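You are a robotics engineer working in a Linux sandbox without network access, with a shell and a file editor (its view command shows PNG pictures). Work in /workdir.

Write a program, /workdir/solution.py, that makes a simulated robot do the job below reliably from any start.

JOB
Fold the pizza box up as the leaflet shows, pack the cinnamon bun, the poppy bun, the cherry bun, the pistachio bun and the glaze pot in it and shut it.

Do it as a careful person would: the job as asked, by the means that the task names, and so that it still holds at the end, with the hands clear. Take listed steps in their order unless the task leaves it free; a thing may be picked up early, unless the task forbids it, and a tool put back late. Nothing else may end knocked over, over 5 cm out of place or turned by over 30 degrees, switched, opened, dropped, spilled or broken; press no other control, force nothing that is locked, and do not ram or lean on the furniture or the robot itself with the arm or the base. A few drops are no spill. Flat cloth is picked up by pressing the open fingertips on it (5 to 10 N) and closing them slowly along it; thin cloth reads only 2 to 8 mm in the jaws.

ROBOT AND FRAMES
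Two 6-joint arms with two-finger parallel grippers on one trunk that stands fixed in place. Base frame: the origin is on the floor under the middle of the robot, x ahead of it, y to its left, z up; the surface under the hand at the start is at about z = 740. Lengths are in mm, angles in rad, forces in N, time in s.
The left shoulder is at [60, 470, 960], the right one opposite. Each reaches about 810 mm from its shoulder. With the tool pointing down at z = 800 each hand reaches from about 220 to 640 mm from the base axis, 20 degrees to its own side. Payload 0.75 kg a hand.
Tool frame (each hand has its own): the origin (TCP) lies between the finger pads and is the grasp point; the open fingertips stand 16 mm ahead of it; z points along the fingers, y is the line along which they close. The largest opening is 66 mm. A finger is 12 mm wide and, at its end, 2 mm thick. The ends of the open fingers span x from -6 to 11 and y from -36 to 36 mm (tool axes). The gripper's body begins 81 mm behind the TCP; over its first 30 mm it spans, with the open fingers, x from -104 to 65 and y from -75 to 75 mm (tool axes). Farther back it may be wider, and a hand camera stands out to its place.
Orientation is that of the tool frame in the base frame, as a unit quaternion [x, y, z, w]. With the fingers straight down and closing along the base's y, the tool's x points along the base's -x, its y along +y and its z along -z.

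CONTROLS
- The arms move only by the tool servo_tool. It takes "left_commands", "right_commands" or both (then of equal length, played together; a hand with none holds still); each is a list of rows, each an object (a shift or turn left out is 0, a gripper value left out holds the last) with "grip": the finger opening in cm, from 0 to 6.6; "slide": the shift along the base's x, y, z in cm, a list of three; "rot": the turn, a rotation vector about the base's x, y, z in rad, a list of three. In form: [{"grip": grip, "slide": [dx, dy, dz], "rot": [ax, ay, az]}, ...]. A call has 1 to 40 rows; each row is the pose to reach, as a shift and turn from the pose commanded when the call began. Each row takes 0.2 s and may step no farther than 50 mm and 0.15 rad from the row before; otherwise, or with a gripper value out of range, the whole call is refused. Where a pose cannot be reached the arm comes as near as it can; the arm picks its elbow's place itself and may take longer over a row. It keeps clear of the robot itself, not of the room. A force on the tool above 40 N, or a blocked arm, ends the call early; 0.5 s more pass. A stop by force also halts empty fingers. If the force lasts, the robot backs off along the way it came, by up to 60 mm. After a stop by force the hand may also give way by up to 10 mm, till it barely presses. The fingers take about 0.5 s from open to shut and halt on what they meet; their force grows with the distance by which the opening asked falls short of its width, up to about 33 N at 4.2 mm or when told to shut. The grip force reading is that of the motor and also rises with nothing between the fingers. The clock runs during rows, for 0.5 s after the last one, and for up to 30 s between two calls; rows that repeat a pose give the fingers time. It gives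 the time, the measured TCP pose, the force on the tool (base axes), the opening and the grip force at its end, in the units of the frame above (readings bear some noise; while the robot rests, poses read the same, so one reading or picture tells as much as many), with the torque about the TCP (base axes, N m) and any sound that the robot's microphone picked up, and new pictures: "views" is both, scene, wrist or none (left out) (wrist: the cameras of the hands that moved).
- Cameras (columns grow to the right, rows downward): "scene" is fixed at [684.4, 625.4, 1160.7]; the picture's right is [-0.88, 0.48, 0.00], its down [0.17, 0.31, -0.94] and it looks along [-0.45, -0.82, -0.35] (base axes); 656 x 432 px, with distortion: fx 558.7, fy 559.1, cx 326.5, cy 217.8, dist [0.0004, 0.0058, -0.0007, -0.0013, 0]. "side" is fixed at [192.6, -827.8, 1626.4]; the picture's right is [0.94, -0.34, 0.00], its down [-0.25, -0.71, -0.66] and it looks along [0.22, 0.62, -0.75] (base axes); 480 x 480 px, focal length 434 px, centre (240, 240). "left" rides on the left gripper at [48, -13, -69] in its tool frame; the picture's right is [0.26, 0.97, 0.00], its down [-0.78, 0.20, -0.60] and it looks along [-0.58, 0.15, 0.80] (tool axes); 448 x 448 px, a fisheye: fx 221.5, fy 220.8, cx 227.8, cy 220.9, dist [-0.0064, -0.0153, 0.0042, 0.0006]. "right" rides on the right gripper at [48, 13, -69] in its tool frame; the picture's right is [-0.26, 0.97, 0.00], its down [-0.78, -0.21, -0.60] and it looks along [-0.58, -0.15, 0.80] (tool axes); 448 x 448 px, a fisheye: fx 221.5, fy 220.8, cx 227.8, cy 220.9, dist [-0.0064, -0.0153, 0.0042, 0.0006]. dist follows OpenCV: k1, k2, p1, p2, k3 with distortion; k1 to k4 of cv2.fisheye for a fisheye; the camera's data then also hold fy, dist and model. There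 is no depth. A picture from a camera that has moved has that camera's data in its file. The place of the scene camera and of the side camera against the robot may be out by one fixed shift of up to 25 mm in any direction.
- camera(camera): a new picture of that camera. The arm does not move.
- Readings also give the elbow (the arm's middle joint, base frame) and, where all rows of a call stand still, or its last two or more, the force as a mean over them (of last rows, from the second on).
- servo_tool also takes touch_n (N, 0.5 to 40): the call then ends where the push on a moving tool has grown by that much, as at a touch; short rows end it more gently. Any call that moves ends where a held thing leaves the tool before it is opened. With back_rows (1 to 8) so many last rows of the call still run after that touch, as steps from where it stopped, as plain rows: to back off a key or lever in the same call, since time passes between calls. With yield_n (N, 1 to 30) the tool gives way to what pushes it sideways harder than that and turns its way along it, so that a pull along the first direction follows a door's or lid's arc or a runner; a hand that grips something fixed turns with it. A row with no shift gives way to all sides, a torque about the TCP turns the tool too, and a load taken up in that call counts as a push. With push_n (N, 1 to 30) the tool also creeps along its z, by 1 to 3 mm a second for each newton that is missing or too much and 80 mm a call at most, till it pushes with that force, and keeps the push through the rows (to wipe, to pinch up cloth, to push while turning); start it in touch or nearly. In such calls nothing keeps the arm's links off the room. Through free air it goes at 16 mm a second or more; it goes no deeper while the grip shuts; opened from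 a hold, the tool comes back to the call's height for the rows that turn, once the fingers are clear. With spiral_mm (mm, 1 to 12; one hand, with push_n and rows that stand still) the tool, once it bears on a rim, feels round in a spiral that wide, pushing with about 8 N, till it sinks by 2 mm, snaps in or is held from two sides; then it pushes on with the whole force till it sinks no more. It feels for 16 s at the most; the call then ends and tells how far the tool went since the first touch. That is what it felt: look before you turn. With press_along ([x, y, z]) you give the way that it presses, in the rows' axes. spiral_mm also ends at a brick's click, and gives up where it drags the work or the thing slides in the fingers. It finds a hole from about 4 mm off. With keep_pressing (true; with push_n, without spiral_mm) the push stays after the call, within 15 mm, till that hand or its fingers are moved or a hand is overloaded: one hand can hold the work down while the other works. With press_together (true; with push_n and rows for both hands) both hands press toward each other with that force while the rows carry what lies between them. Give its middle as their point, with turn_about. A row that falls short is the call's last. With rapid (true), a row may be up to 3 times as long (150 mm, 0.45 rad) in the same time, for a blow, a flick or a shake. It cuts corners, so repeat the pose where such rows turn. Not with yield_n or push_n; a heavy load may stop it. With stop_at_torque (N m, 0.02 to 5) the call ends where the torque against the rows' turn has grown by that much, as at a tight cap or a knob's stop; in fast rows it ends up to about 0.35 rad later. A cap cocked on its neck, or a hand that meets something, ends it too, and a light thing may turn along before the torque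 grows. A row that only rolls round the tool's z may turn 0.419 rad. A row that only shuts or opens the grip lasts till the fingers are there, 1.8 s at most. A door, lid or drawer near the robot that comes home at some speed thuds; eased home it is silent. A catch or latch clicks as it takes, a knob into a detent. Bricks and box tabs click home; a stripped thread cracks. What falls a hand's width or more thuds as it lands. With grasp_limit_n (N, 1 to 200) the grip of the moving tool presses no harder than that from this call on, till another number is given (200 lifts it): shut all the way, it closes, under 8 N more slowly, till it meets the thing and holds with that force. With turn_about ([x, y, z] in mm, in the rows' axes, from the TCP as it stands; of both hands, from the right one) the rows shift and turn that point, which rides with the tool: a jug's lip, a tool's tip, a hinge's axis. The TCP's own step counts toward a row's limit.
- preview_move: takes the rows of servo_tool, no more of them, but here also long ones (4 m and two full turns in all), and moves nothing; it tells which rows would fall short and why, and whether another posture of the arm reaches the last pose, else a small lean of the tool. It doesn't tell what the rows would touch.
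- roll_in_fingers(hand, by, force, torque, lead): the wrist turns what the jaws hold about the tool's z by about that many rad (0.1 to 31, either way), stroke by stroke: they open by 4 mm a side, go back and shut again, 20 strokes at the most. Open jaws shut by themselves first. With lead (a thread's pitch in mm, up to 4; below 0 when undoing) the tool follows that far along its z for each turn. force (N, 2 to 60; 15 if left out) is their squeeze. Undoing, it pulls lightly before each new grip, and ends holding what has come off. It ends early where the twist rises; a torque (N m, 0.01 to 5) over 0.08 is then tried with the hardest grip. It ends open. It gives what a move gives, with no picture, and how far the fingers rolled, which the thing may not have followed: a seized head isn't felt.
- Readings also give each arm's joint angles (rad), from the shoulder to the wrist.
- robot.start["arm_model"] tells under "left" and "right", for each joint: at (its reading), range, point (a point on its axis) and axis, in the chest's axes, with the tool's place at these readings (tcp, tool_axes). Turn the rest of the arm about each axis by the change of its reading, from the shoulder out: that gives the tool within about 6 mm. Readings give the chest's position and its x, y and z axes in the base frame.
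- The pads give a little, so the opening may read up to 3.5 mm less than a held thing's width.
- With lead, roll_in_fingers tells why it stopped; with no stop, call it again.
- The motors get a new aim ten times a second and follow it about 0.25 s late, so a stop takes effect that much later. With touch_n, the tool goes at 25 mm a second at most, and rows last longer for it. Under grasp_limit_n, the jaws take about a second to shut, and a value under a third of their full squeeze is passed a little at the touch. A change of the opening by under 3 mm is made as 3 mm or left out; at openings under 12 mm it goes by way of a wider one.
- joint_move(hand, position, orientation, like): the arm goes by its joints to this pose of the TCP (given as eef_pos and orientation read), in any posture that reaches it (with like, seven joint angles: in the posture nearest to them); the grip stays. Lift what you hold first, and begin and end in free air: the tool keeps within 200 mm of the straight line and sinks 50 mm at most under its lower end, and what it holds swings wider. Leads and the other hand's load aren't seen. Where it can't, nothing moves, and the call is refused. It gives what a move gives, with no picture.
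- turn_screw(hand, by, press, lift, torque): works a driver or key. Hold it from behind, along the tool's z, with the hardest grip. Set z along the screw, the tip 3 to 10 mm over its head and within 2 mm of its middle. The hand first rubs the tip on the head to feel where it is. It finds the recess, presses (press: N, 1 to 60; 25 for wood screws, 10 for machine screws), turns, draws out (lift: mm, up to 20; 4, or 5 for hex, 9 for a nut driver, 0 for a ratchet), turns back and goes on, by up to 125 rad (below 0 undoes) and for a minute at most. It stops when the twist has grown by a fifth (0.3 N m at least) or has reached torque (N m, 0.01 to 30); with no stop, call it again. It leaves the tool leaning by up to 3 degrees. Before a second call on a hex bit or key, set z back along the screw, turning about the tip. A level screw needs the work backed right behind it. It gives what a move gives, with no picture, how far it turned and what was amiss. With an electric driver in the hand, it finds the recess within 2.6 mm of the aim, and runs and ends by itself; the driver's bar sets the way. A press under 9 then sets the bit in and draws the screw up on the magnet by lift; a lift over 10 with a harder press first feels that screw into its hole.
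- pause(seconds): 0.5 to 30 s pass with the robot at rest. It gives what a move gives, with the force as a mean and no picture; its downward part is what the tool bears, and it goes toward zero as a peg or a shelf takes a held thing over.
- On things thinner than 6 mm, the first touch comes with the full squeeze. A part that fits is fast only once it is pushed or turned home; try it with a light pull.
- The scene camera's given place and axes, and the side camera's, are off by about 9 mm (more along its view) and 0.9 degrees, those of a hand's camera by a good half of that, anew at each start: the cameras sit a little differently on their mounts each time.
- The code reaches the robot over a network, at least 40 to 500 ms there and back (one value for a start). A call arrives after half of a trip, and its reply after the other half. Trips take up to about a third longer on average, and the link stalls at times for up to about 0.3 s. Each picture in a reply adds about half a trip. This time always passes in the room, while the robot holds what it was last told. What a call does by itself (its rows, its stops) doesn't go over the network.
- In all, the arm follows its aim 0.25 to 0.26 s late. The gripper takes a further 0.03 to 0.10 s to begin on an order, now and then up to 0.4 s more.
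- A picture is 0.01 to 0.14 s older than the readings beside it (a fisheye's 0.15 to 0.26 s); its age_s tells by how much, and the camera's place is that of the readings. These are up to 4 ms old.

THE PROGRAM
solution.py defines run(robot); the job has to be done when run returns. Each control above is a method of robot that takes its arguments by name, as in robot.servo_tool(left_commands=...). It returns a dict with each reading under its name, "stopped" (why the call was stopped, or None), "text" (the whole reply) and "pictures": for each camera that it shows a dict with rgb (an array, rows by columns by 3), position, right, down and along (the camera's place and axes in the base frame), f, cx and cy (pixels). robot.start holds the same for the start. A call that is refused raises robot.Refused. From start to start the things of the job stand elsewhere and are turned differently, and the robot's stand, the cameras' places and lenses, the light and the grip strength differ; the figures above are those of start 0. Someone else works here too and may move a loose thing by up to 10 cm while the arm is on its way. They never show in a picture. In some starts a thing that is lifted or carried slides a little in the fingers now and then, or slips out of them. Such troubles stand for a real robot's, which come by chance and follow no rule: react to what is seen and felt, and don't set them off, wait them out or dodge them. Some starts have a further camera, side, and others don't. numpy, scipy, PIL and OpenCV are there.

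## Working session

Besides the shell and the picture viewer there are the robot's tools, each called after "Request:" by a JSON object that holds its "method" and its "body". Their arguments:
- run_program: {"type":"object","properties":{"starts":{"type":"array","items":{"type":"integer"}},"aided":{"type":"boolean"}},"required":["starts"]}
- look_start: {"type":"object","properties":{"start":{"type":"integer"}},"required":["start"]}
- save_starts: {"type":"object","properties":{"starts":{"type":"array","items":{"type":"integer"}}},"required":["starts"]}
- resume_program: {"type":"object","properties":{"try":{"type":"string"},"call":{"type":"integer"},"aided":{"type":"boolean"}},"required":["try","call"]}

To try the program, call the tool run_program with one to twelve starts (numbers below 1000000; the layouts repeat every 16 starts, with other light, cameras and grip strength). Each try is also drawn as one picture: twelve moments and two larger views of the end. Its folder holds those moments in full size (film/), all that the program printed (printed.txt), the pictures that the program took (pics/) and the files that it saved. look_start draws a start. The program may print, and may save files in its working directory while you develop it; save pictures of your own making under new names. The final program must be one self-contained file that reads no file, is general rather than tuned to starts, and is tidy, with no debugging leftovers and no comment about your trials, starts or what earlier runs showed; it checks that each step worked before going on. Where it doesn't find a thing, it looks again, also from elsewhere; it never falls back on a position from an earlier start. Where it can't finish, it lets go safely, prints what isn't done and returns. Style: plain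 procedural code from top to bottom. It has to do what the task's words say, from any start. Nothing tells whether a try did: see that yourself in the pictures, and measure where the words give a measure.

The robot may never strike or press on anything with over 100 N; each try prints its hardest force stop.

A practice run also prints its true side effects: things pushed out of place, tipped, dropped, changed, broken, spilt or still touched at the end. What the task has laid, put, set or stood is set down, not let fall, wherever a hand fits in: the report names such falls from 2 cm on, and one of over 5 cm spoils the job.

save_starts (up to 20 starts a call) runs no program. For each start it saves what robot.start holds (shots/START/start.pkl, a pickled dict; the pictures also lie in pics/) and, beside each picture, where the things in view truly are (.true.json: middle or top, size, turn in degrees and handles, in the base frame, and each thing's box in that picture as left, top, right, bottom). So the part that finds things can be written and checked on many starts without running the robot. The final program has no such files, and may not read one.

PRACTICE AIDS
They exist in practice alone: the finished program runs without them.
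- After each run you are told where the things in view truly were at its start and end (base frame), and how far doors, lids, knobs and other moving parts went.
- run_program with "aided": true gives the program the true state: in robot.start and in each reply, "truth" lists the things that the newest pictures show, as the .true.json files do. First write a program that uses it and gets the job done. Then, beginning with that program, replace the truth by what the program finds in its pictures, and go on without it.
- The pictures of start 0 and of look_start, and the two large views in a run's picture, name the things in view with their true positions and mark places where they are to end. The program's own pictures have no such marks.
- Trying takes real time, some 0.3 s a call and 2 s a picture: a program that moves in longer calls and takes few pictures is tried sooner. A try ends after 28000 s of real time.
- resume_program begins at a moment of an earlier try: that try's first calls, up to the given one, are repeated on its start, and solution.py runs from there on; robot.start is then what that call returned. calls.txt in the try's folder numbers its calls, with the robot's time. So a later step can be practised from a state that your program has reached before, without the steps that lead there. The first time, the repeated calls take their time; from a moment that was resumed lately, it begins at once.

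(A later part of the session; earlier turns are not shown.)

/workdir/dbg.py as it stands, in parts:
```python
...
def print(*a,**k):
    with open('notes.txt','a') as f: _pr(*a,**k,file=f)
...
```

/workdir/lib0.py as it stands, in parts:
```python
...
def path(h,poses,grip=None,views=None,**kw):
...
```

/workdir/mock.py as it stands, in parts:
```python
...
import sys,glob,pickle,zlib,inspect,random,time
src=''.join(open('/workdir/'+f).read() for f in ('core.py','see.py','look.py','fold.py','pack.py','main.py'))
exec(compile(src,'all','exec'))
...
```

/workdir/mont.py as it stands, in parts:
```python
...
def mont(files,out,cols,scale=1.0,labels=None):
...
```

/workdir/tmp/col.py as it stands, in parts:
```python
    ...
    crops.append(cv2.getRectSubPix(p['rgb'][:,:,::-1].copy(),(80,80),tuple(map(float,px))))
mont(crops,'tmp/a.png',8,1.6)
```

Request:
{"method": "run_program", "body": {"starts": [2000,2002,2004,2005,2006,2008,2010,2015], "aided": false}}

```text
start 2000: the program ran to its end; ended at 2182 s after 951 calls; force stops 0; side effects: none; picture: runs/104_start2000/film.png
truly, at the start (base frame, mm): pizza box middle [431.0, -176.0, 741.0], turned -175.0 degrees; cinnamon bun middle [328.0, 72.0, 762.0]; pizza box inside top [431.0, -178.0, 743.0], turned -175.0 degrees; poppy bun middle [294.0, 156.0, 762.0]; cherry bun middle [412.0, 106.0, 762.0]; pistachio bun middle [377.0, 189.0, 762.0]; glaze pot middle [495.0, 140.0, 764.0], turned -68.0 degrees; pizza box right front ear middle [302.0, -65.0, 741.0], turned to -0.0 degrees (shut 90.0, open 0.0); pizza box right side middle [313.0, -187.0, 741.0], turned to 0.0 degrees (shut 90.0, open 0.0); pizza box front wall middle [419.0, -54.0, 741.0], turned to -0.0 degrees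 (shut 90.0, open 0.0); pizza box wall top middle [416.0, -24.0, 741.0], turned to -0.0 degrees (shut 90.0, open 0.0); pizza box inner wall middle [414.0, 5.0, 741.0], turned to 0.0 degrees (shut 90.0, open 0.0); pizza box right back ear middle [325.0, -309.0, 741.0], turned to 0.0 degrees (shut 90.0, open 0.0); pizza box back wall middle [442.0, -299.0, 741.0], turned to -0.0 degrees (shut 90.0, open 0.0); pizza box left front ear middle [537.0, -43.0, 741.0], turned to -0.0 degrees (shut 90.0, open 0.0); pizza box left side middle [548.0, -165.0, 741.0], turned to 0.0 degrees (shut 90.0, open 0.0)
truly, at the end (base frame, mm): pizza box middle [303.0, -85.0, 741.0], turned 178.0 degrees; cinnamon bun middle [261.0, -118.0, 755.0]; pizza box inside top [303.0, -87.0, 743.0], turned 178.0 degrees; poppy bun middle [342.0, -125.0, 755.0]; cherry bun middle [345.0, -40.0, 755.0]; pistachio bun middle [262.0, -34.0, 755.0]; glaze pot middle [302.0, -83.0, 757.0], turned -114.0 degrees; dark serving board middle [394.0, 148.0, 745.0], turned -68.0 degrees; pizza box left back ear middle [361.0, -181.0, 768.0], turned to 90.0 degrees (shut 90.0, open 0.0); pizza box back wall middle [299.0, -182.0, 768.0], turned to 90.4 degrees (shut 90.0, open 0.0); pizza box right back ear middle [237.0, -176.0, 768.0], turned to 90.0 degrees (shut 90.0, open 0.0); box leaflet middle [708.0, -504.0, 873.0], turned -93.0 degrees; dark trug handle middle [675.0, 390.0, 748.0], turned -90.0 degrees; pizza box wall top middle [307.0, 8.0, 795.0], turned to 80.5 degrees (shut 90.0, open 0.0); pizza box lid middle [303.0, -90.0, 792.0], turned to 91.2 degrees (shut 90.0, open 0.0); pizza box front wall middle [307.0, 12.0, 768.0], turned to 89.5 degrees (shut 90.0, open 0.0)
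truly, parts that move: pizza box right front ear turns from 90 (shut) to 0 (open) degrees: -0 at the start, -8.4 to 145.5 on the way, 89.6 at the end; pizza box right side turns from 90 (shut) to 0 (open) degrees: 0 at the start, 0 to 140.2 on the way, 89.4 at the end; pizza box front wall turns from 90 (shut) to 0 (open) degrees: -0 at the start, -0.1 to 91.4 on the way, 89.5 at the end; pizza box wall top turns from 90 (shut) to 0 (open) degrees: -0 at the start, -0 to 97 on the way, 80.5 at the end; pizza box inner wall turns from 90 (shut) to 0 (open) degrees: 0 at the start, -3.4 to 109.4 on the way, 98.6 at the end; pizza box right back ear turns from 90 (shut) to 0 (open) degrees: 0 at the start, -8.6 to 144.5 on the way, 90 at the end; pizza box back wall turns from 90 (shut) to 0 (open) degrees: -0 at the start, -0.5 to 90.4 on the way, 90.4 at the end; pizza box left front ear turns from 90 (shut) to 0 (open) degrees: -0 at the start, -10.6 to 141.9 on the way, 89.6 at the end

start 2002: the program ran to its end; ended at 2664 s after 1223 calls; force stops 2, the hardest at 40 N; side effects: none; picture: runs/104_start2002/film.png
truly, at the start (base frame, mm): pizza box middle [433.0, -201.0, 741.0], turned 170.0 degrees; cinnamon bun middle [394.0, 164.0, 762.0]; pizza box inside top [433.0, -203.0, 743.0], turned 170.0 degrees; poppy bun middle [398.0, 254.0, 762.0]; cherry bun middle [484.0, 160.0, 762.0]; pistachio bun middle [488.0, 249.0, 762.0]; glaze pot middle [574.0, 156.0, 764.0], turned -93.0 degrees; pizza box right front ear middle [338.0, -60.0, 741.0], turned to -0.0 degrees (shut 90.0, open 0.0); pizza box right side middle [317.0, -181.0, 741.0], turned to 0.0 degrees (shut 90.0, open 0.0); dark serving board middle [486.0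, 205.0, 745.0], turned -93.0 degrees; pizza box front wall middle [454.0, -80.0, 741.0], turned to -0.0 degrees (shut 90.0, open 0.0); pizza box wall top middle [460.0, -50.0, 741.0], turned to -0.0 degrees (shut 90.0, open 0.0); pizza box inner wall middle [465.0, -21.0, 741.0], turned to -0.0 degrees (shut 90.0, open 0.0); pizza box right back ear middle [296.0, -302.0, 741.0], turned to 0.0 degrees (shut 90.0, open 0.0); pizza box left front ear middle [571.0, -101.0, 741.0], turned to -0.0 degrees (shut 90.0, open 0.0); pizza box back wall middle [412.0, -323.0, 741.0], turned to -0.0 degrees (shut 90.0, open 0.0)
truly, at the end (base frame, mm): pizza box middle [328.0, 10.0, 741.0], turned 177.0 degrees; cinnamon bun middle [284.0, -30.0, 755.0]; pizza box inside top [328.0, 8.0, 743.0], turned 177.0 degrees; poppy bun middle [368.0, -35.0, 755.0]; cherry bun middle [372.0, 49.0, 755.0]; pistachio bun middle [286.0, 53.0, 755.0]; glaze pot middle [326.0, 6.0, 757.0], turned -71.0 degrees; pizza box lid flap middle [315.0, -298.0, 850.0], turned to 72.0 degrees (shut 90.0, open 0.0); pizza box left lid wing middle [408.0, -218.0, 806.0], turned to 83.6 degrees (shut 90.0, open 0.0); pizza box lid middle [318.0, -221.0, 786.0], turned to 25.1 degrees (shut 90.0, open 0.0); dark serving board middle [486.0, 205.0, 745.0], turned -93.0 degrees; pizza box right lid wing middle [230.0, -210.0, 806.0], turned to 85.6 degrees (shut 90.0, open 0.0); pizza box wall top middle [332.0, 103.0, 795.0], turned to 79.6 degrees (shut 90.0, open 0.0); pizza box front wall middle [332.0, 107.0, 768.0], turned to 89.6 degrees (shut 90.0, open 0.0); pizza box inner wall middle [332.0, 100.0, 770.0], turned to 99.5 degrees (shut 90.0, open 0.0); pizza box right front ear middle [269.0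, 106.0, 769.0], turned to 89.6 degrees (shut 90.0, open 0.0)
truly, parts that move: pizza box right front ear turns from 90 (shut) to 0 (open) degrees: -0 at the start, -9.6 to 146.6 on the way, 89.6 at the end; pizza box right side turns from 90 (shut) to 0 (open) degrees: 0 at the start, 0 to 140.7 on the way, 88.7 at the end; pizza box front wall turns from 90 (shut) to 0 (open) degrees: -0 at the start, -0.1 to 90.8 on the way, 89.6 at the end; pizza box wall top turns from 90 (shut) to 0 (open) degrees: -0 at the start, -0 to 97.6 on the way, 79.6 at the end; pizza box inner wall turns from 90 (shut) to 0 (open) degrees: -0 at the start, -3.5 to 108.9 on the way, 99.5 at the end; pizza box right back ear turns from 90 (shut) to 0 (open) degrees: 0 at the start, -9.8 to 146.6 on the way, 77.9 at the end; pizza box left front ear turns from 90 (shut) to 0 (open) degrees: -0 at the start, -10.2 to 143.4 on the way, 89.6 at the end; pizza box back wall turns from 90 (shut) to 0 (open) degrees: -0 at the start, -0.4 to 3 on the way, 2.5 at the end
Stopped: the lid does not stay shut. Not done: shutting the box.

start 2004: the program ran to its end; ended at 2590 s after 1161 calls; force stops 0; side effects: bun pistachio tipped; picture: runs/104_start2004/film.png
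truly, at the start (base frame, mm): pizza box middle [489.0, -118.0, 741.0], turned -175.0 degrees; cinnamon bun middle [387.0, 153.0, 762.0]; pizza box inside top [489.0, -120.0, 743.0], turned -175.0 degrees; poppy bun middle [383.0, 243.0, 762.0]; cherry bun middle [477.0, 157.0, 762.0]; pistachio bun middle [472.0, 246.0, 762.0]; glaze pot middle [567.0, 161.0, 764.0], turned -87.0 degrees; pizza box right side middle [371.0, -127.0, 741.0], turned to 0.0 degrees (shut 90.0, open 0.0); pizza box right front ear middle [362.0, -5.0, 741.0], turned to -0.0 degrees (shut 90.0, open 0.0); pizza box front wall middle [479.0, 5.0, 741.0], turned to -0.0 degrees (shut 90.0, open 0.0); pizza box wall top middle [477.0, 35.0, 741.0], turned to -0.0 degrees (shut 90.0, open 0.0); pizza box right back ear middle [381.0, -250.0, 741.0], turned to 0.0 degrees (shut 90.0, open 0.0); dark serving board middle [475.0, 202.0, 745.0], turned -87.0 degrees; pizza box inner wall middle [475.0, 64.0, 741.0], turned to 0.0 degrees (shut 90.0, open 0.0); pizza box back wall middle [499.0, -241.0, 741.0], turned to -0.0 degrees (shut 90.0, open 0.0); pizza box left side middle [607.0, -109.0, 741.0], turned to 0.0 degrees (shut 90.0, open 0.0)
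truly, at the end (base frame, mm): pizza box middle [340.0, 3.0, 741.0], turned 179.0 degrees; cinnamon bun middle [299.0, -38.0, 755.0]; pizza box inside top [340.0, 1.0, 743.0], turned 179.0 degrees; poppy bun middle [382.0, -45.0, 755.0]; cherry bun middle [382.0, 43.0, 755.0]; pistachio bun middle [301.0, 37.0, 757.0]; glaze pot middle [339.0, -1.0, 757.0], turned 139.0 degrees; dark serving board middle [475.0, 202.0, 745.0], turned -87.0 degrees; pizza box wall top middle [341.0, 96.0, 795.0], turned to 80.1 degrees (shut 90.0, open 0.0); pizza box front wall middle [341.0, 100.0, 768.0], turned to 89.6 degrees (shut 90.0, open 0.0); pizza box inner wall middle [341.0, 92.0, 770.0], turned to 99.0 degrees (shut 90.0, open 0.0); pizza box left front ear middle [404.0, 96.0, 768.0], turned to 89.6 degrees (shut 90.0, open 0.0); pizza box right front ear middle [279.0, 97.0, 768.0], turned to 89.6 degrees (shut 90.0, open 0.0); pizza box lid flap middle [341.0, 89.0, 766.0], turned to 88.7 degrees (shut 90.0, open 0.0); pizza box lid middle [340.0, -2.0, 791.0], turned to 91.6 degrees (shut 90.0, open 0.0); dark trug handle middle [725.0, 440.0, 748.0], turned -90.0 degrees
truly, parts that move: pizza box right side turns from 90 (shut) to 0 (open) degrees: 0 at the start, 0 to 139.7 on the way, 89.5 at the end; pizza box right front ear turns from 90 (shut) to 0 (open) degrees: -0 at the start, -7.4 to 145.2 on the way, 89.6 at the end; pizza box front wall turns from 90 (shut) to 0 (open) degrees: -0 at the start, -0.2 to 91.4 on the way, 89.6 at the end; pizza box wall top turns from 90 (shut) to 0 (open) degrees: -0 at the start, -0 to 96.3 on the way, 80.1 at the end; pizza box right back ear turns from 90 (shut) to 0 (open) degrees: 0 at the start, -7.6 to 144.1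 on the way, 90.4 at the end; pizza box inner wall turns from 90 (shut) to 0 (open) degrees: 0 at the start, -4 to 109.2 on the way, 99 at the end; pizza box back wall turns from 90 (shut) to 0 (open) degrees: -0 at the start, -1 to 90.5 on the way, 90.5 at the end; pizza box left side turns from 90 (shut) to 0 (open) degrees: 0 at the start, 0 to 141.3 on the way, 89.5 at the end

start 2005: the program ran to its end; ended at 2100 s after 973 calls; force stops 0; side effects: none; picture: runs/104_start2005/film.png
truly, at the start (base frame, mm): pizza box middle [448.0, -108.0, 741.0], turned -166.0 degrees; cinnamon bun middle [429.0, 176.0, 762.0]; pizza box inside top [448.0, -110.0, 743.0], turned -166.0 degrees; poppy bun middle [411.0, 264.0, 762.0]; cherry bun middle [517.0, 193.0, 762.0]; pistachio bun middle [499.0, 281.0, 762.0]; glaze pot middle [605.0, 212.0, 764.0], turned -78.0 degrees; pizza box right front ear middle [304.0, -18.0, 741.0], turned to -0.0 degrees (shut 90.0, open 0.0); pizza box right side middle [333.0, -137.0, 741.0], turned to -0.0 degrees (shut 90.0, open 0.0); pizza box front wall middle [418.0, 11.0, 741.0], turned to -0.0 degrees (shut 90.0, open 0.0); pizza box wall top middle [411.0, 40.0, 741.0], turned to -0.0 degrees (shut 90.0, open 0.0); pizza box inner wall middle [404.0, 69.0, 741.0], turned to -0.0 degrees (shut 90.0, open 0.0); dark serving board middle [508.0, 238.0, 745.0], turned -78.0 degrees; pizza box left front ear middle [533.0, 39.0, 741.0], turned to -0.0 degrees (shut 90.0, open 0.0); pizza box right back ear middle [362.0, -256.0, 741.0], turned to 0.0 degrees (shut 90.0, open 0.0); pizza box left side middle [562.0, -80.0, 741.0], turned to 0.0 degrees (shut 90.0, open 0.0)
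truly, at the end (base frame, mm): pizza box middle [384.0, 20.0, 741.0], turned -180.0 degrees; cinnamon bun middle [345.0, -22.0, 755.0]; pizza box inside top [384.0, 18.0, 743.0], turned -180.0 degrees; poppy bun middle [424.0, -20.0, 755.0]; cherry bun middle [426.0, 64.0, 755.0]; pistachio bun middle [343.0, 64.0, 755.0]; glaze pot middle [382.0, 18.0, 757.0], turned -138.0 degrees; dark serving board middle [508.0, 238.0, 745.0], turned -78.0 degrees; pizza box wall top middle [384.0, 113.0, 795.0], turned to 81.0 degrees (shut 90.0, open 0.0); pizza box front wall middle [384.0, 116.0, 768.0], turned to 89.5 degrees (shut 90.0, open 0.0); pizza box right front ear middle [321.0, 113.0, 768.0], turned to 89.6 degrees (shut 90.0, open 0.0); pizza box inner wall middle [384.0, 109.0, 769.0], turned to 98.1 degrees (shut 90.0, open 0.0); pizza box lid flap middle [384.0, 106.0, 766.0], turned to 88.7 degrees (shut 90.0, open 0.0); pizza box left front ear middle [446.0, 113.0, 768.0], turned to 89.6 degrees (shut 90.0, open 0.0); pizza box lid middle [384.0, 15.0, 791.0], turned to 91.6 degrees (shut 90.0, open 0.0); pizza box right side middle [292.0, 19.0, 768.0], turned to 89.5 degrees (shut 90.0, open 0.0)
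truly, parts that move: pizza box right front ear turns from 90 (shut) to 0 (open) degrees: -0 at the start, -7.7 to 145.9 on the way, 89.6 at the end; pizza box right side turns from 90 (shut) to 0 (open) degrees: -0 at the start, -0 to 139.8 on the way, 89.5 at the end; pizza box front wall turns from 90 (shut) to 0 (open) degrees: -0 at the start, -0.2 to 91.4 on the way, 89.5 at the end; pizza box wall top turns from 90 (shut) to 0 (open) degrees: -0 at the start, -0.1 to 96.3 on the way, 81 at the end; pizza box inner wall turns from 90 (shut) to 0 (open) degrees: -0 at the start, -3.4 to 108.2 on the way, 98.1 at the end; pizza box left front ear turns from 90 (shut) to 0 (open) degrees: -0 at the start, -10.5 to 142.1 on the way, 89.6 at the end; pizza box right back ear turns from 90 (shut) to 0 (open) degrees: 0 at the start, -8 to 146 on the way, 90 at the end; pizza box left side turns from 90 (shut) to 0 (open) degrees: 0 at the start, 0 to 141.1 on the way, 89.5 at the end

start 2006: the program ran to its end; ended at 2328 s after 1059 calls; force stops 0; side effects: none; picture: runs/104_start2006/film.png
truly, at the start (base frame, mm): pizza box middle [490.0, -259.0, 741.0], turned 156.0 degrees; cinnamon bun middle [427.0, 35.0, 762.0]; pizza box inside top [489.0, -261.0, 743.0], turned 156.0 degrees; poppy bun middle [398.0, 120.0, 762.0]; cherry bun middle [512.0, 63.0, 762.0]; pistachio bun middle [483.0, 148.0, 762.0]; glaze pot middle [597.0, 92.0, 764.0], turned -71.0 degrees; pizza box right side middle [383.0, -210.0, 741.0], turned to 0.0 degrees (shut 90.0, open 0.0); pizza box right front ear middle [433.0, -99.0, 741.0], turned to -0.0 degrees (shut 90.0, open 0.0); pizza box right back ear middle [332.0, -322.0, 741.0], turned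 to 0.0 degrees (shut 90.0, open 0.0); pizza box front wall middle [541.0, -147.0, 741.0], turned to -0.0 degrees (shut 90.0, open 0.0); pizza box back wall middle [439.0, -371.0, 741.0], turned to -0.0 degrees (shut 90.0, open 0.0); dark serving board middle [498.0, 106.0, 745.0], turned -71.0 degrees; pizza box wall top middle [554.0, -120.0, 741.0], turned to -0.0 degrees (shut 90.0, open 0.0); pizza box inner wall middle [566.0, -93.0, 741.0], turned to 0.0 degrees (shut 90.0, open 0.0); pizza box right lid wing middle [291.0, -437.0, 741.0], turned to 0.0 degrees (shut 90.0, open 0.0)
truly, at the end (base frame, mm): pizza box middle [383.0, -100.0, 741.0], turned 176.0 degrees; cinnamon bun middle [335.0, -141.0, 755.0]; pizza box inside top [383.0, -101.0, 743.0], turned 176.0 degrees; poppy bun middle [422.0, -143.0, 755.0]; cherry bun middle [423.0, -61.0, 755.0]; pistachio bun middle [339.0, -57.0, 755.0]; glaze pot middle [379.0, -106.0, 757.0], turned -105.0 degrees; pizza box back wall middle [376.0, -196.0, 768.0], turned to 90.4 degrees (shut 90.0, open 0.0); pizza box right back ear middle [314.0, -188.0, 768.0], turned to 90.0 degrees (shut 90.0, open 0.0); pizza box left back ear middle [438.0, -197.0, 768.0], turned to 90.0 degrees (shut 90.0, open 0.0); dark serving board middle [502.0, 124.0, 745.0], turned -77.0 degrees; pizza box lid middle [383.0, -104.0, 792.0], turned to 91.3 degrees (shut 90.0, open 0.0); pizza box right lid wing middle [295.0, -95.0, 771.0], turned to 88.0 degrees (shut 90.0, open 0.0); pizza box right side middle [291.0, -93.0, 768.0], turned to 89.4 degrees (shut 90.0, open 0.0); pizza box left lid wing middle [470.0, -108.0, 771.0], turned to 88.0 degrees (shut 90.0, open 0.0); pizza box wall top middle [390.0, -6.0, 795.0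], turned to 81.6 degrees (shut 90.0, open 0.0)
truly, parts that move: pizza box right side turns from 90 (shut) to 0 (open) degrees: 0 at the start, 0 to 140.3 on the way, 89.4 at the end; pizza box right front ear turns from 90 (shut) to 0 (open) degrees: -0 at the start, -8.7 to 146.3 on the way, 89.6 at the end; pizza box right back ear turns from 90 (shut) to 0 (open) degrees: 0 at the start, -8.9 to 147.3 on the way, 90 at the end; pizza box front wall turns from 90 (shut) to 0 (open) degrees: -0 at the start, -0.2 to 91.3 on the way, 89.5 at the end; pizza box back wall turns from 90 (shut) to 0 (open) degrees: -0 at the start, -0.4 to 90.4 on the way, 90.4 at the end; pizza box wall top turns from 90 (shut) to 0 (open) degrees: -0 at the start, -0.1 to 96.9 on the way, 81.6 at the end; pizza box inner wall turns from 90 (shut) to 0 (open) degrees: 0 at the start, -4 to 108.9 on the way, 97.5 at the end; pizza box right lid wing turns from 90 (shut) to 0 (open) degrees: 0 at the start, 0 to 145.3 on the way, 88 at the end

start 2008: the program ran to its end; ended at 2227 s after 989 calls; force stops 0; side effects: none; picture: runs/104_start2008/film.png
truly, at the start (base frame, mm): pizza box middle [349.0, -216.0, 741.0], turned 149.0 degrees; cinnamon bun middle [318.0, 96.0, 762.0]; pizza box inside top [349.0, -218.0, 743.0], turned 149.0 degrees; poppy bun middle [318.0, 186.0, 762.0]; cherry bun middle [408.0, 97.0, 762.0]; pistachio bun middle [407.0, 186.0, 762.0]; glaze pot middle [498.0, 97.0, 764.0], turned -90.0 degrees; dark serving board middle [408.0, 142.0, 745.0], turned -90.0 degrees; pizza box right front ear middle [310.0, -51.0, 741.0], turned to 0.0 degrees (shut 90.0, open 0.0); pizza box front wall middle [412.0, -110.0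, 741.0], turned to -0.0 degrees (shut 90.0, open 0.0); pizza box right side middle [248.0, -156.0, 741.0], turned to 0.0 degrees (shut 90.0, open 0.0); pizza box wall top middle [427.0, -84.0, 741.0], turned to -0.0 degrees (shut 90.0, open 0.0); pizza box inner wall middle [442.0, -59.0, 741.0], turned to -0.0 degrees (shut 90.0, open 0.0); pizza box left front ear middle [513.0, -171.0, 741.0], turned to -0.0 degrees (shut 90.0, open 0.0); pizza box left side middle [451.0, -276.0, 741.0], turned to -0.0 degrees (shut 90.0, open 0.0); pizza box back wall middle [287.0, -322.0, 741.0], turned to -0.0 degrees (shut 90.0, open 0.0)
truly, at the end (base frame, mm): pizza box middle [304.0, -64.0, 741.0], turned -178.0 degrees; cinnamon bun middle [264.0, -114.0, 755.0]; pizza box inside top [304.0, -66.0, 743.0], turned -178.0 degrees; poppy bun middle [346.0, -108.0, 755.0]; cherry bun middle [346.0, -27.0, 755.0]; pistachio bun middle [262.0, -30.0, 755.0]; glaze pot middle [305.0, -69.0, 757.0], turned -149.0 degrees; dark serving board middle [408.0, 142.0, 745.0], turned -90.0 degrees; pizza box back wall middle [307.0, -160.0, 768.0], turned to 90.4 degrees (shut 90.0, open 0.0); pizza box left back ear middle [369.0, -156.0, 768.0], turned to 90.0 degrees (shut 90.0, open 0.0); pizza box right back ear middle [244.0, -159.0, 768.0], turned to 90.0 degrees (shut 90.0, open 0.0); dark trug handle middle [675.0, 390.0, 748.0], turned -90.0 degrees; pizza box wall top middle [301.0, 29.0, 795.0], turned to 80.4 degrees (shut 90.0, open 0.0); box leaflet middle [735.0, -394.0, 873.0], turned -104.0 degrees; pizza box front wall middle [301.0, 33.0, 768.0], turned to 89.5 degrees (shut 90.0, open 0.0); pizza box left front ear middle [364.0, 31.0, 768.0], turned to 89.6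 degrees (shut 90.0, open 0.0)
truly, parts that move: pizza box right front ear turns from 90 (shut) to 0 (open) degrees: 0 at the start, -10.3 to 145.3 on the way, 89.6 at the end; pizza box front wall turns from 90 (shut) to 0 (open) degrees: -0 at the start, -0.2 to 91.3 on the way, 89.5 at the end; pizza box right side turns from 90 (shut) to 0 (open) degrees: 0 at the start, 0 to 141 on the way, 89.5 at the end; pizza box wall top turns from 90 (shut) to 0 (open) degrees: -0 at the start, -0 to 97.2 on the way, 80.4 at the end; pizza box inner wall turns from 90 (shut) to 0 (open) degrees: -0 at the start, -4.1 to 108.2 on the way, 98.7 at the end; pizza box left front ear turns from 90 (shut) to 0 (open) degrees: -0 at the start, -11.6 to 142.6 on the way, 89.6 at the end; pizza box left side turns from 90 (shut) to 0 (open) degrees: -0 at the start, -0 to 141.6 on the way, 89.5 at the end; pizza box back wall turns from 90 (shut) to 0 (open) degrees: -0 at the start, -0.6 to 90.4 on the way, 90.4 at the end

start 2010: the program ran to its end; ended at 2231 s after 1020 calls; force stops 1, the hardest at 40 N; side effects: none; picture: runs/104_start2010/film.png
truly, at the start (base frame, mm): pizza box middle [478.0, -324.0, 741.0], turned 144.0 degrees; cinnamon bun middle [355.0, 35.0, 762.0]; pizza box inside top [477.0, -325.0, 743.0], turned 144.0 degrees; poppy bun middle [362.0, 125.0, 762.0]; cherry bun middle [445.0, 28.0, 762.0]; pistachio bun middle [451.0, 118.0, 762.0]; glaze pot middle [535.0, 22.0, 764.0], turned -94.0 degrees; dark serving board middle [448.0, 73.0, 745.0], turned -94.0 degrees; pizza box right side middle [383.0, -254.0, 741.0], turned to 0.0 degrees (shut 90.0, open 0.0); pizza box right front ear middle [456.0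, -155.0, 741.0], turned to -0.0 degrees (shut 90.0, open 0.0); pizza box right back ear middle [311.0, -353.0, 741.0], turned to 0.0 degrees (shut 90.0, open 0.0); pizza box front wall middle [551.0, -224.0, 741.0], turned to -0.0 degrees (shut 90.0, open 0.0); pizza box wall top middle [569.0, -200.0, 741.0], turned to -0.0 degrees (shut 90.0, open 0.0); pizza box inner wall middle [586.0, -177.0, 741.0], turned to 0.0 degrees (shut 90.0, open 0.0); pizza box back wall middle [406.0, -423.0, 741.0], turned to -0.0 degrees (shut 90.0, open 0.0); pizza box left side middle [574.0, -394.0, 741.0], turned to -0.0 degrees (shut 90.0, open 0.0)
truly, at the end (base frame, mm): pizza box middle [319.0, -117.0, 741.0], turned -179.0 degrees; cinnamon bun middle [277.0, -161.0, 755.0]; pizza box inside top [319.0, -118.0, 743.0], turned -179.0 degrees; poppy bun middle [360.0, -159.0, 755.0]; cherry bun middle [360.0, -74.0, 755.0]; pistachio bun middle [280.0, -74.0, 755.0]; glaze pot middle [324.0, -123.0, 757.0], turned -124.0 degrees; pizza box back wall middle [321.0, -213.0, 768.0], turned to 90.4 degrees (shut 90.0, open 0.0); pizza box left back ear middle [384.0, -209.0, 768.0], turned to 90.0 degrees (shut 90.0, open 0.0); pizza box right back ear middle [259.0, -211.0, 768.0], turned to 90.0 degrees (shut 90.0, open 0.0); pizza box lid middle [319.0, -121.0, 791.0], turned to 91.6 degrees (shut 90.0, open 0.0); dark serving board middle [448.0, 73.0, 745.0], turned -94.0 degrees; pizza box left lid wing middle [407.0, -117.0, 770.0], turned to 88.0 degrees (shut 90.0, open 0.0); pizza box left side middle [411.0, -115.0, 768.0], turned to 89.5 degrees (shut 90.0, open 0.0); pizza box right lid wing middle [232.0, -120.0, 770.0], turned to 88.0 degrees (shut 90.0,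 open 0.0); pizza box right side middle [228.0, -119.0, 768.0], turned to 89.5 degrees (shut 90.0, open 0.0)
truly, parts that move: pizza box right side turns from 90 (shut) to 0 (open) degrees: 0 at the start, 0 to 140.8 on the way, 89.5 at the end; pizza box right front ear turns from 90 (shut) to 0 (open) degrees: -0 at the start, -9.8 to 144.5 on the way, 89.6 at the end; pizza box right back ear turns from 90 (shut) to 0 (open) degrees: 0 at the start, -10 to 145.4 on the way, 90 at the end; pizza box front wall turns from 90 (shut) to 0 (open) degrees: -0 at the start, -0.1 to 91.5 on the way, 89.5 at the end; pizza box wall top turns from 90 (shut) to 0 (open) degrees: -0 at the start, -0 to 94.6 on the way, 81.1 at the end; pizza box inner wall turns from 90 (shut) to 0 (open) degrees: 0 at the start, -3.7 to 108.6 on the way, 98.1 at the end; pizza box back wall turns from 90 (shut) to 0 (open) degrees: -0 at the start, -0.6 to 90.4 on the way, 90.4 at the end; pizza box left side turns from 90 (shut) to 0 (open) degrees: -0 at the start, -0 to 141.2 on the way, 89.5 at the end

start 2015: the program ran to its end; ended at 2739 s after 1234 calls; force stops 14, the hardest at 40 N; side effects: none; picture: runs/104_start2015/film.png
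truly, at the start (base frame, mm): pizza box middle [439.0, -218.0, 741.0], turned 167.0 degrees; cinnamon bun middle [348.0, 98.0, 762.0]; pizza box inside top [438.0, -220.0, 743.0], turned 167.0 degrees; poppy bun middle [345.0, 188.0, 762.0]; cherry bun middle [439.0, 102.0, 762.0]; pistachio bun middle [435.0, 191.0, 762.0]; glaze pot middle [528.0, 106.0, 764.0], turned -88.0 degrees; pizza box right side middle [324.0, -191.0, 741.0], turned to 0.0 degrees (shut 90.0, open 0.0); pizza box right front ear middle [352.0, -72.0, 741.0], turned to -0.0 degrees (shut 90.0, open 0.0); pizza box front wall middle [467.0, -99.0, 741.0], turned to -0.0 degrees (shut 90.0, open 0.0); pizza box right back ear middle [295.0, -310.0, 741.0], turned to 0.0 degrees (shut 90.0, open 0.0); dark serving board middle [436.0, 147.0, 745.0], turned -88.0 degrees; pizza box wall top middle [474.0, -69.0, 741.0], turned to -0.0 degrees (shut 90.0, open 0.0); pizza box inner wall middle [481.0, -41.0, 741.0], turned to 0.0 degrees (shut 90.0, open 0.0); pizza box back wall middle [410.0, -338.0, 741.0], turned to -0.0 degrees (shut 90.0, open 0.0); pizza box left side middle [554.0, -246.0, 741.0], turned to 0.0 degrees (shut 90.0, open 0.0)
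truly, at the end (base frame, mm): pizza box middle [330.0, -58.0, 741.0], turned -180.0 degrees; cinnamon bun middle [291.0, -100.0, 755.0]; pizza box inside top [330.0, -59.0, 743.0], turned -180.0 degrees; poppy bun middle [370.0, -96.0, 755.0]; cherry bun middle [370.0, -15.0, 755.0]; pistachio bun middle [287.0, -14.0, 755.0]; glaze pot middle [330.0, -59.0, 757.0], turned -132.0 degrees; dark serving board middle [436.0, 147.0, 745.0], turned -88.0 degrees; pizza box back wall middle [331.0, -154.0, 768.0], turned to 90.4 degrees (shut 90.0, open 0.0); pizza box right back ear middle [268.0, -151.0, 768.0], turned to 90.0 degrees (shut 90.0, open 0.0); pizza box left back ear middle [393.0, -150.0, 768.0], turned to 90.0 degrees (shut 90.0, open 0.0); pizza box wall top middle [329.0, 36.0, 795.0], turned to 82.8 degrees (shut 90.0, open 0.0); pizza box front wall middle [329.0, 39.0, 768.0], turned to 89.5 degrees (shut 90.0, open 0.0); pizza box inner wall middle [330.0, 32.0, 769.0], turned to 96.3 degrees (shut 90.0, open 0.0); pizza box left front ear middle [392.0, 36.0, 768.0], turned to 89.6 degrees (shut 90.0, open 0.0); pizza box right front ear middle [267.0, 35.0, 768.0], turned to 89.6 degrees (shut 90.0, open 0.0)
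truly, parts that move: pizza box right side turns from 90 (shut) to 0 (open) degrees: 0 at the start, 0 to 141.1 on the way, 89.5 at the end; pizza box right front ear turns from 90 (shut) to 0 (open) degrees: -0 at the start, -10.5 to 144.9 on the way, 89.6 at the end; pizza box front wall turns from 90 (shut) to 0 (open) degrees: -0 at the start, -0.2 to 91.3 on the way, 89.5 at the end; pizza box right back ear turns from 90 (shut) to 0 (open) degrees: 0 at the start, -10.7 to 145.5 on the way, 90 at the end; pizza box wall top turns from 90 (shut) to 0 (open) degrees: -0 at the start, -0 to 97.2 on the way, 82.8 at the end; pizza box inner wall turns from 90 (shut) to 0 (open) degrees: 0 at the start, -3.6 to 110.1 on the way, 96.3 at the end; pizza box back wall turns from 90 (shut) to 0 (open) degrees: -0 at the start, -0.4 to 90.4 on the way, 90.4 at the end; pizza box left side turns from 90 (shut) to 0 (open) degrees: 0 at the start, 0 to 141.5 on the way, 89.5 at the end
```

```bash
cd /workdir && mkdir -p keep/104 && cp core.py see.py look.py fold.py pack.py main.py solution.py keep/104/ && cat > tmp/last.py <<'E'
# last.py run cam first last cols scale : montage of a run's own pictures (indices from the end)
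import sys,glob; sys.path.insert(0,'/workdir')
from mont import mont
f=sorted(glob.glob('runs/%s/pics/*%s.png'%(sys.argv[1],sys.argv[2].replace('any',''))),key=lambda s:int(s.split('/')[-1].split('_')[0]))
print(' '.join(x.split('/')[-1].split('_')[0]+x.split('_')[-1][0] for x in f[-60:]))
f=f[int(sys.argv[3]):int(sys.argv[4]) or None]
mont(f,'tmp/a.png',int(sys.argv[5]),float(sys.argv[6]),[x.split('/')[-1][:6] for x in f])
E
python3 tmp/last.py 104_start2002 right -24 0 6 0.5; cp tmp/a.png tmp/b.png; python3 tmp/last.py 104_start2004 any -42 -7 7 0.45
```

```text
669r 672r 686r 689r 701r 704r 718r 721r 724r 728r 738r 741r 756r 759r 773r 776r 787r 790r 793r 796r 810r 813r 827r 830r 845r 848r 851r 854r 865r 868r 1000r 1003r 1027r 1030r 1041r 1044r 1074r 1077r 1080r 1083r 1103r 1106r 1129r 1132r 1135r 1155r 1159r 1182r 1185r 1188r 1206r 1210r 1233r 1236r 1239r 1256r 1259r 1282r 1285r 1288r
848l 852r 856l 859l 862l 867l 882l 888l 907l 910l 930l 936l 958l 962r 965r 969l 973r 976r 980l 983l 987r 990r 994l 997l 1001r 1006l 1009l 1012l 1015l 1033l 1037r 1040r 1044l 1048r 1051r 1055l 1058l 1063r 1066r 1070l 1073l 1077r 1081l 1084l 1087l 1093l 1111l 1117l 1137l 1144l 1165l 1169r 1172r 1175r 1178r 1197r 1200r 1223r 1226r 1229r
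```

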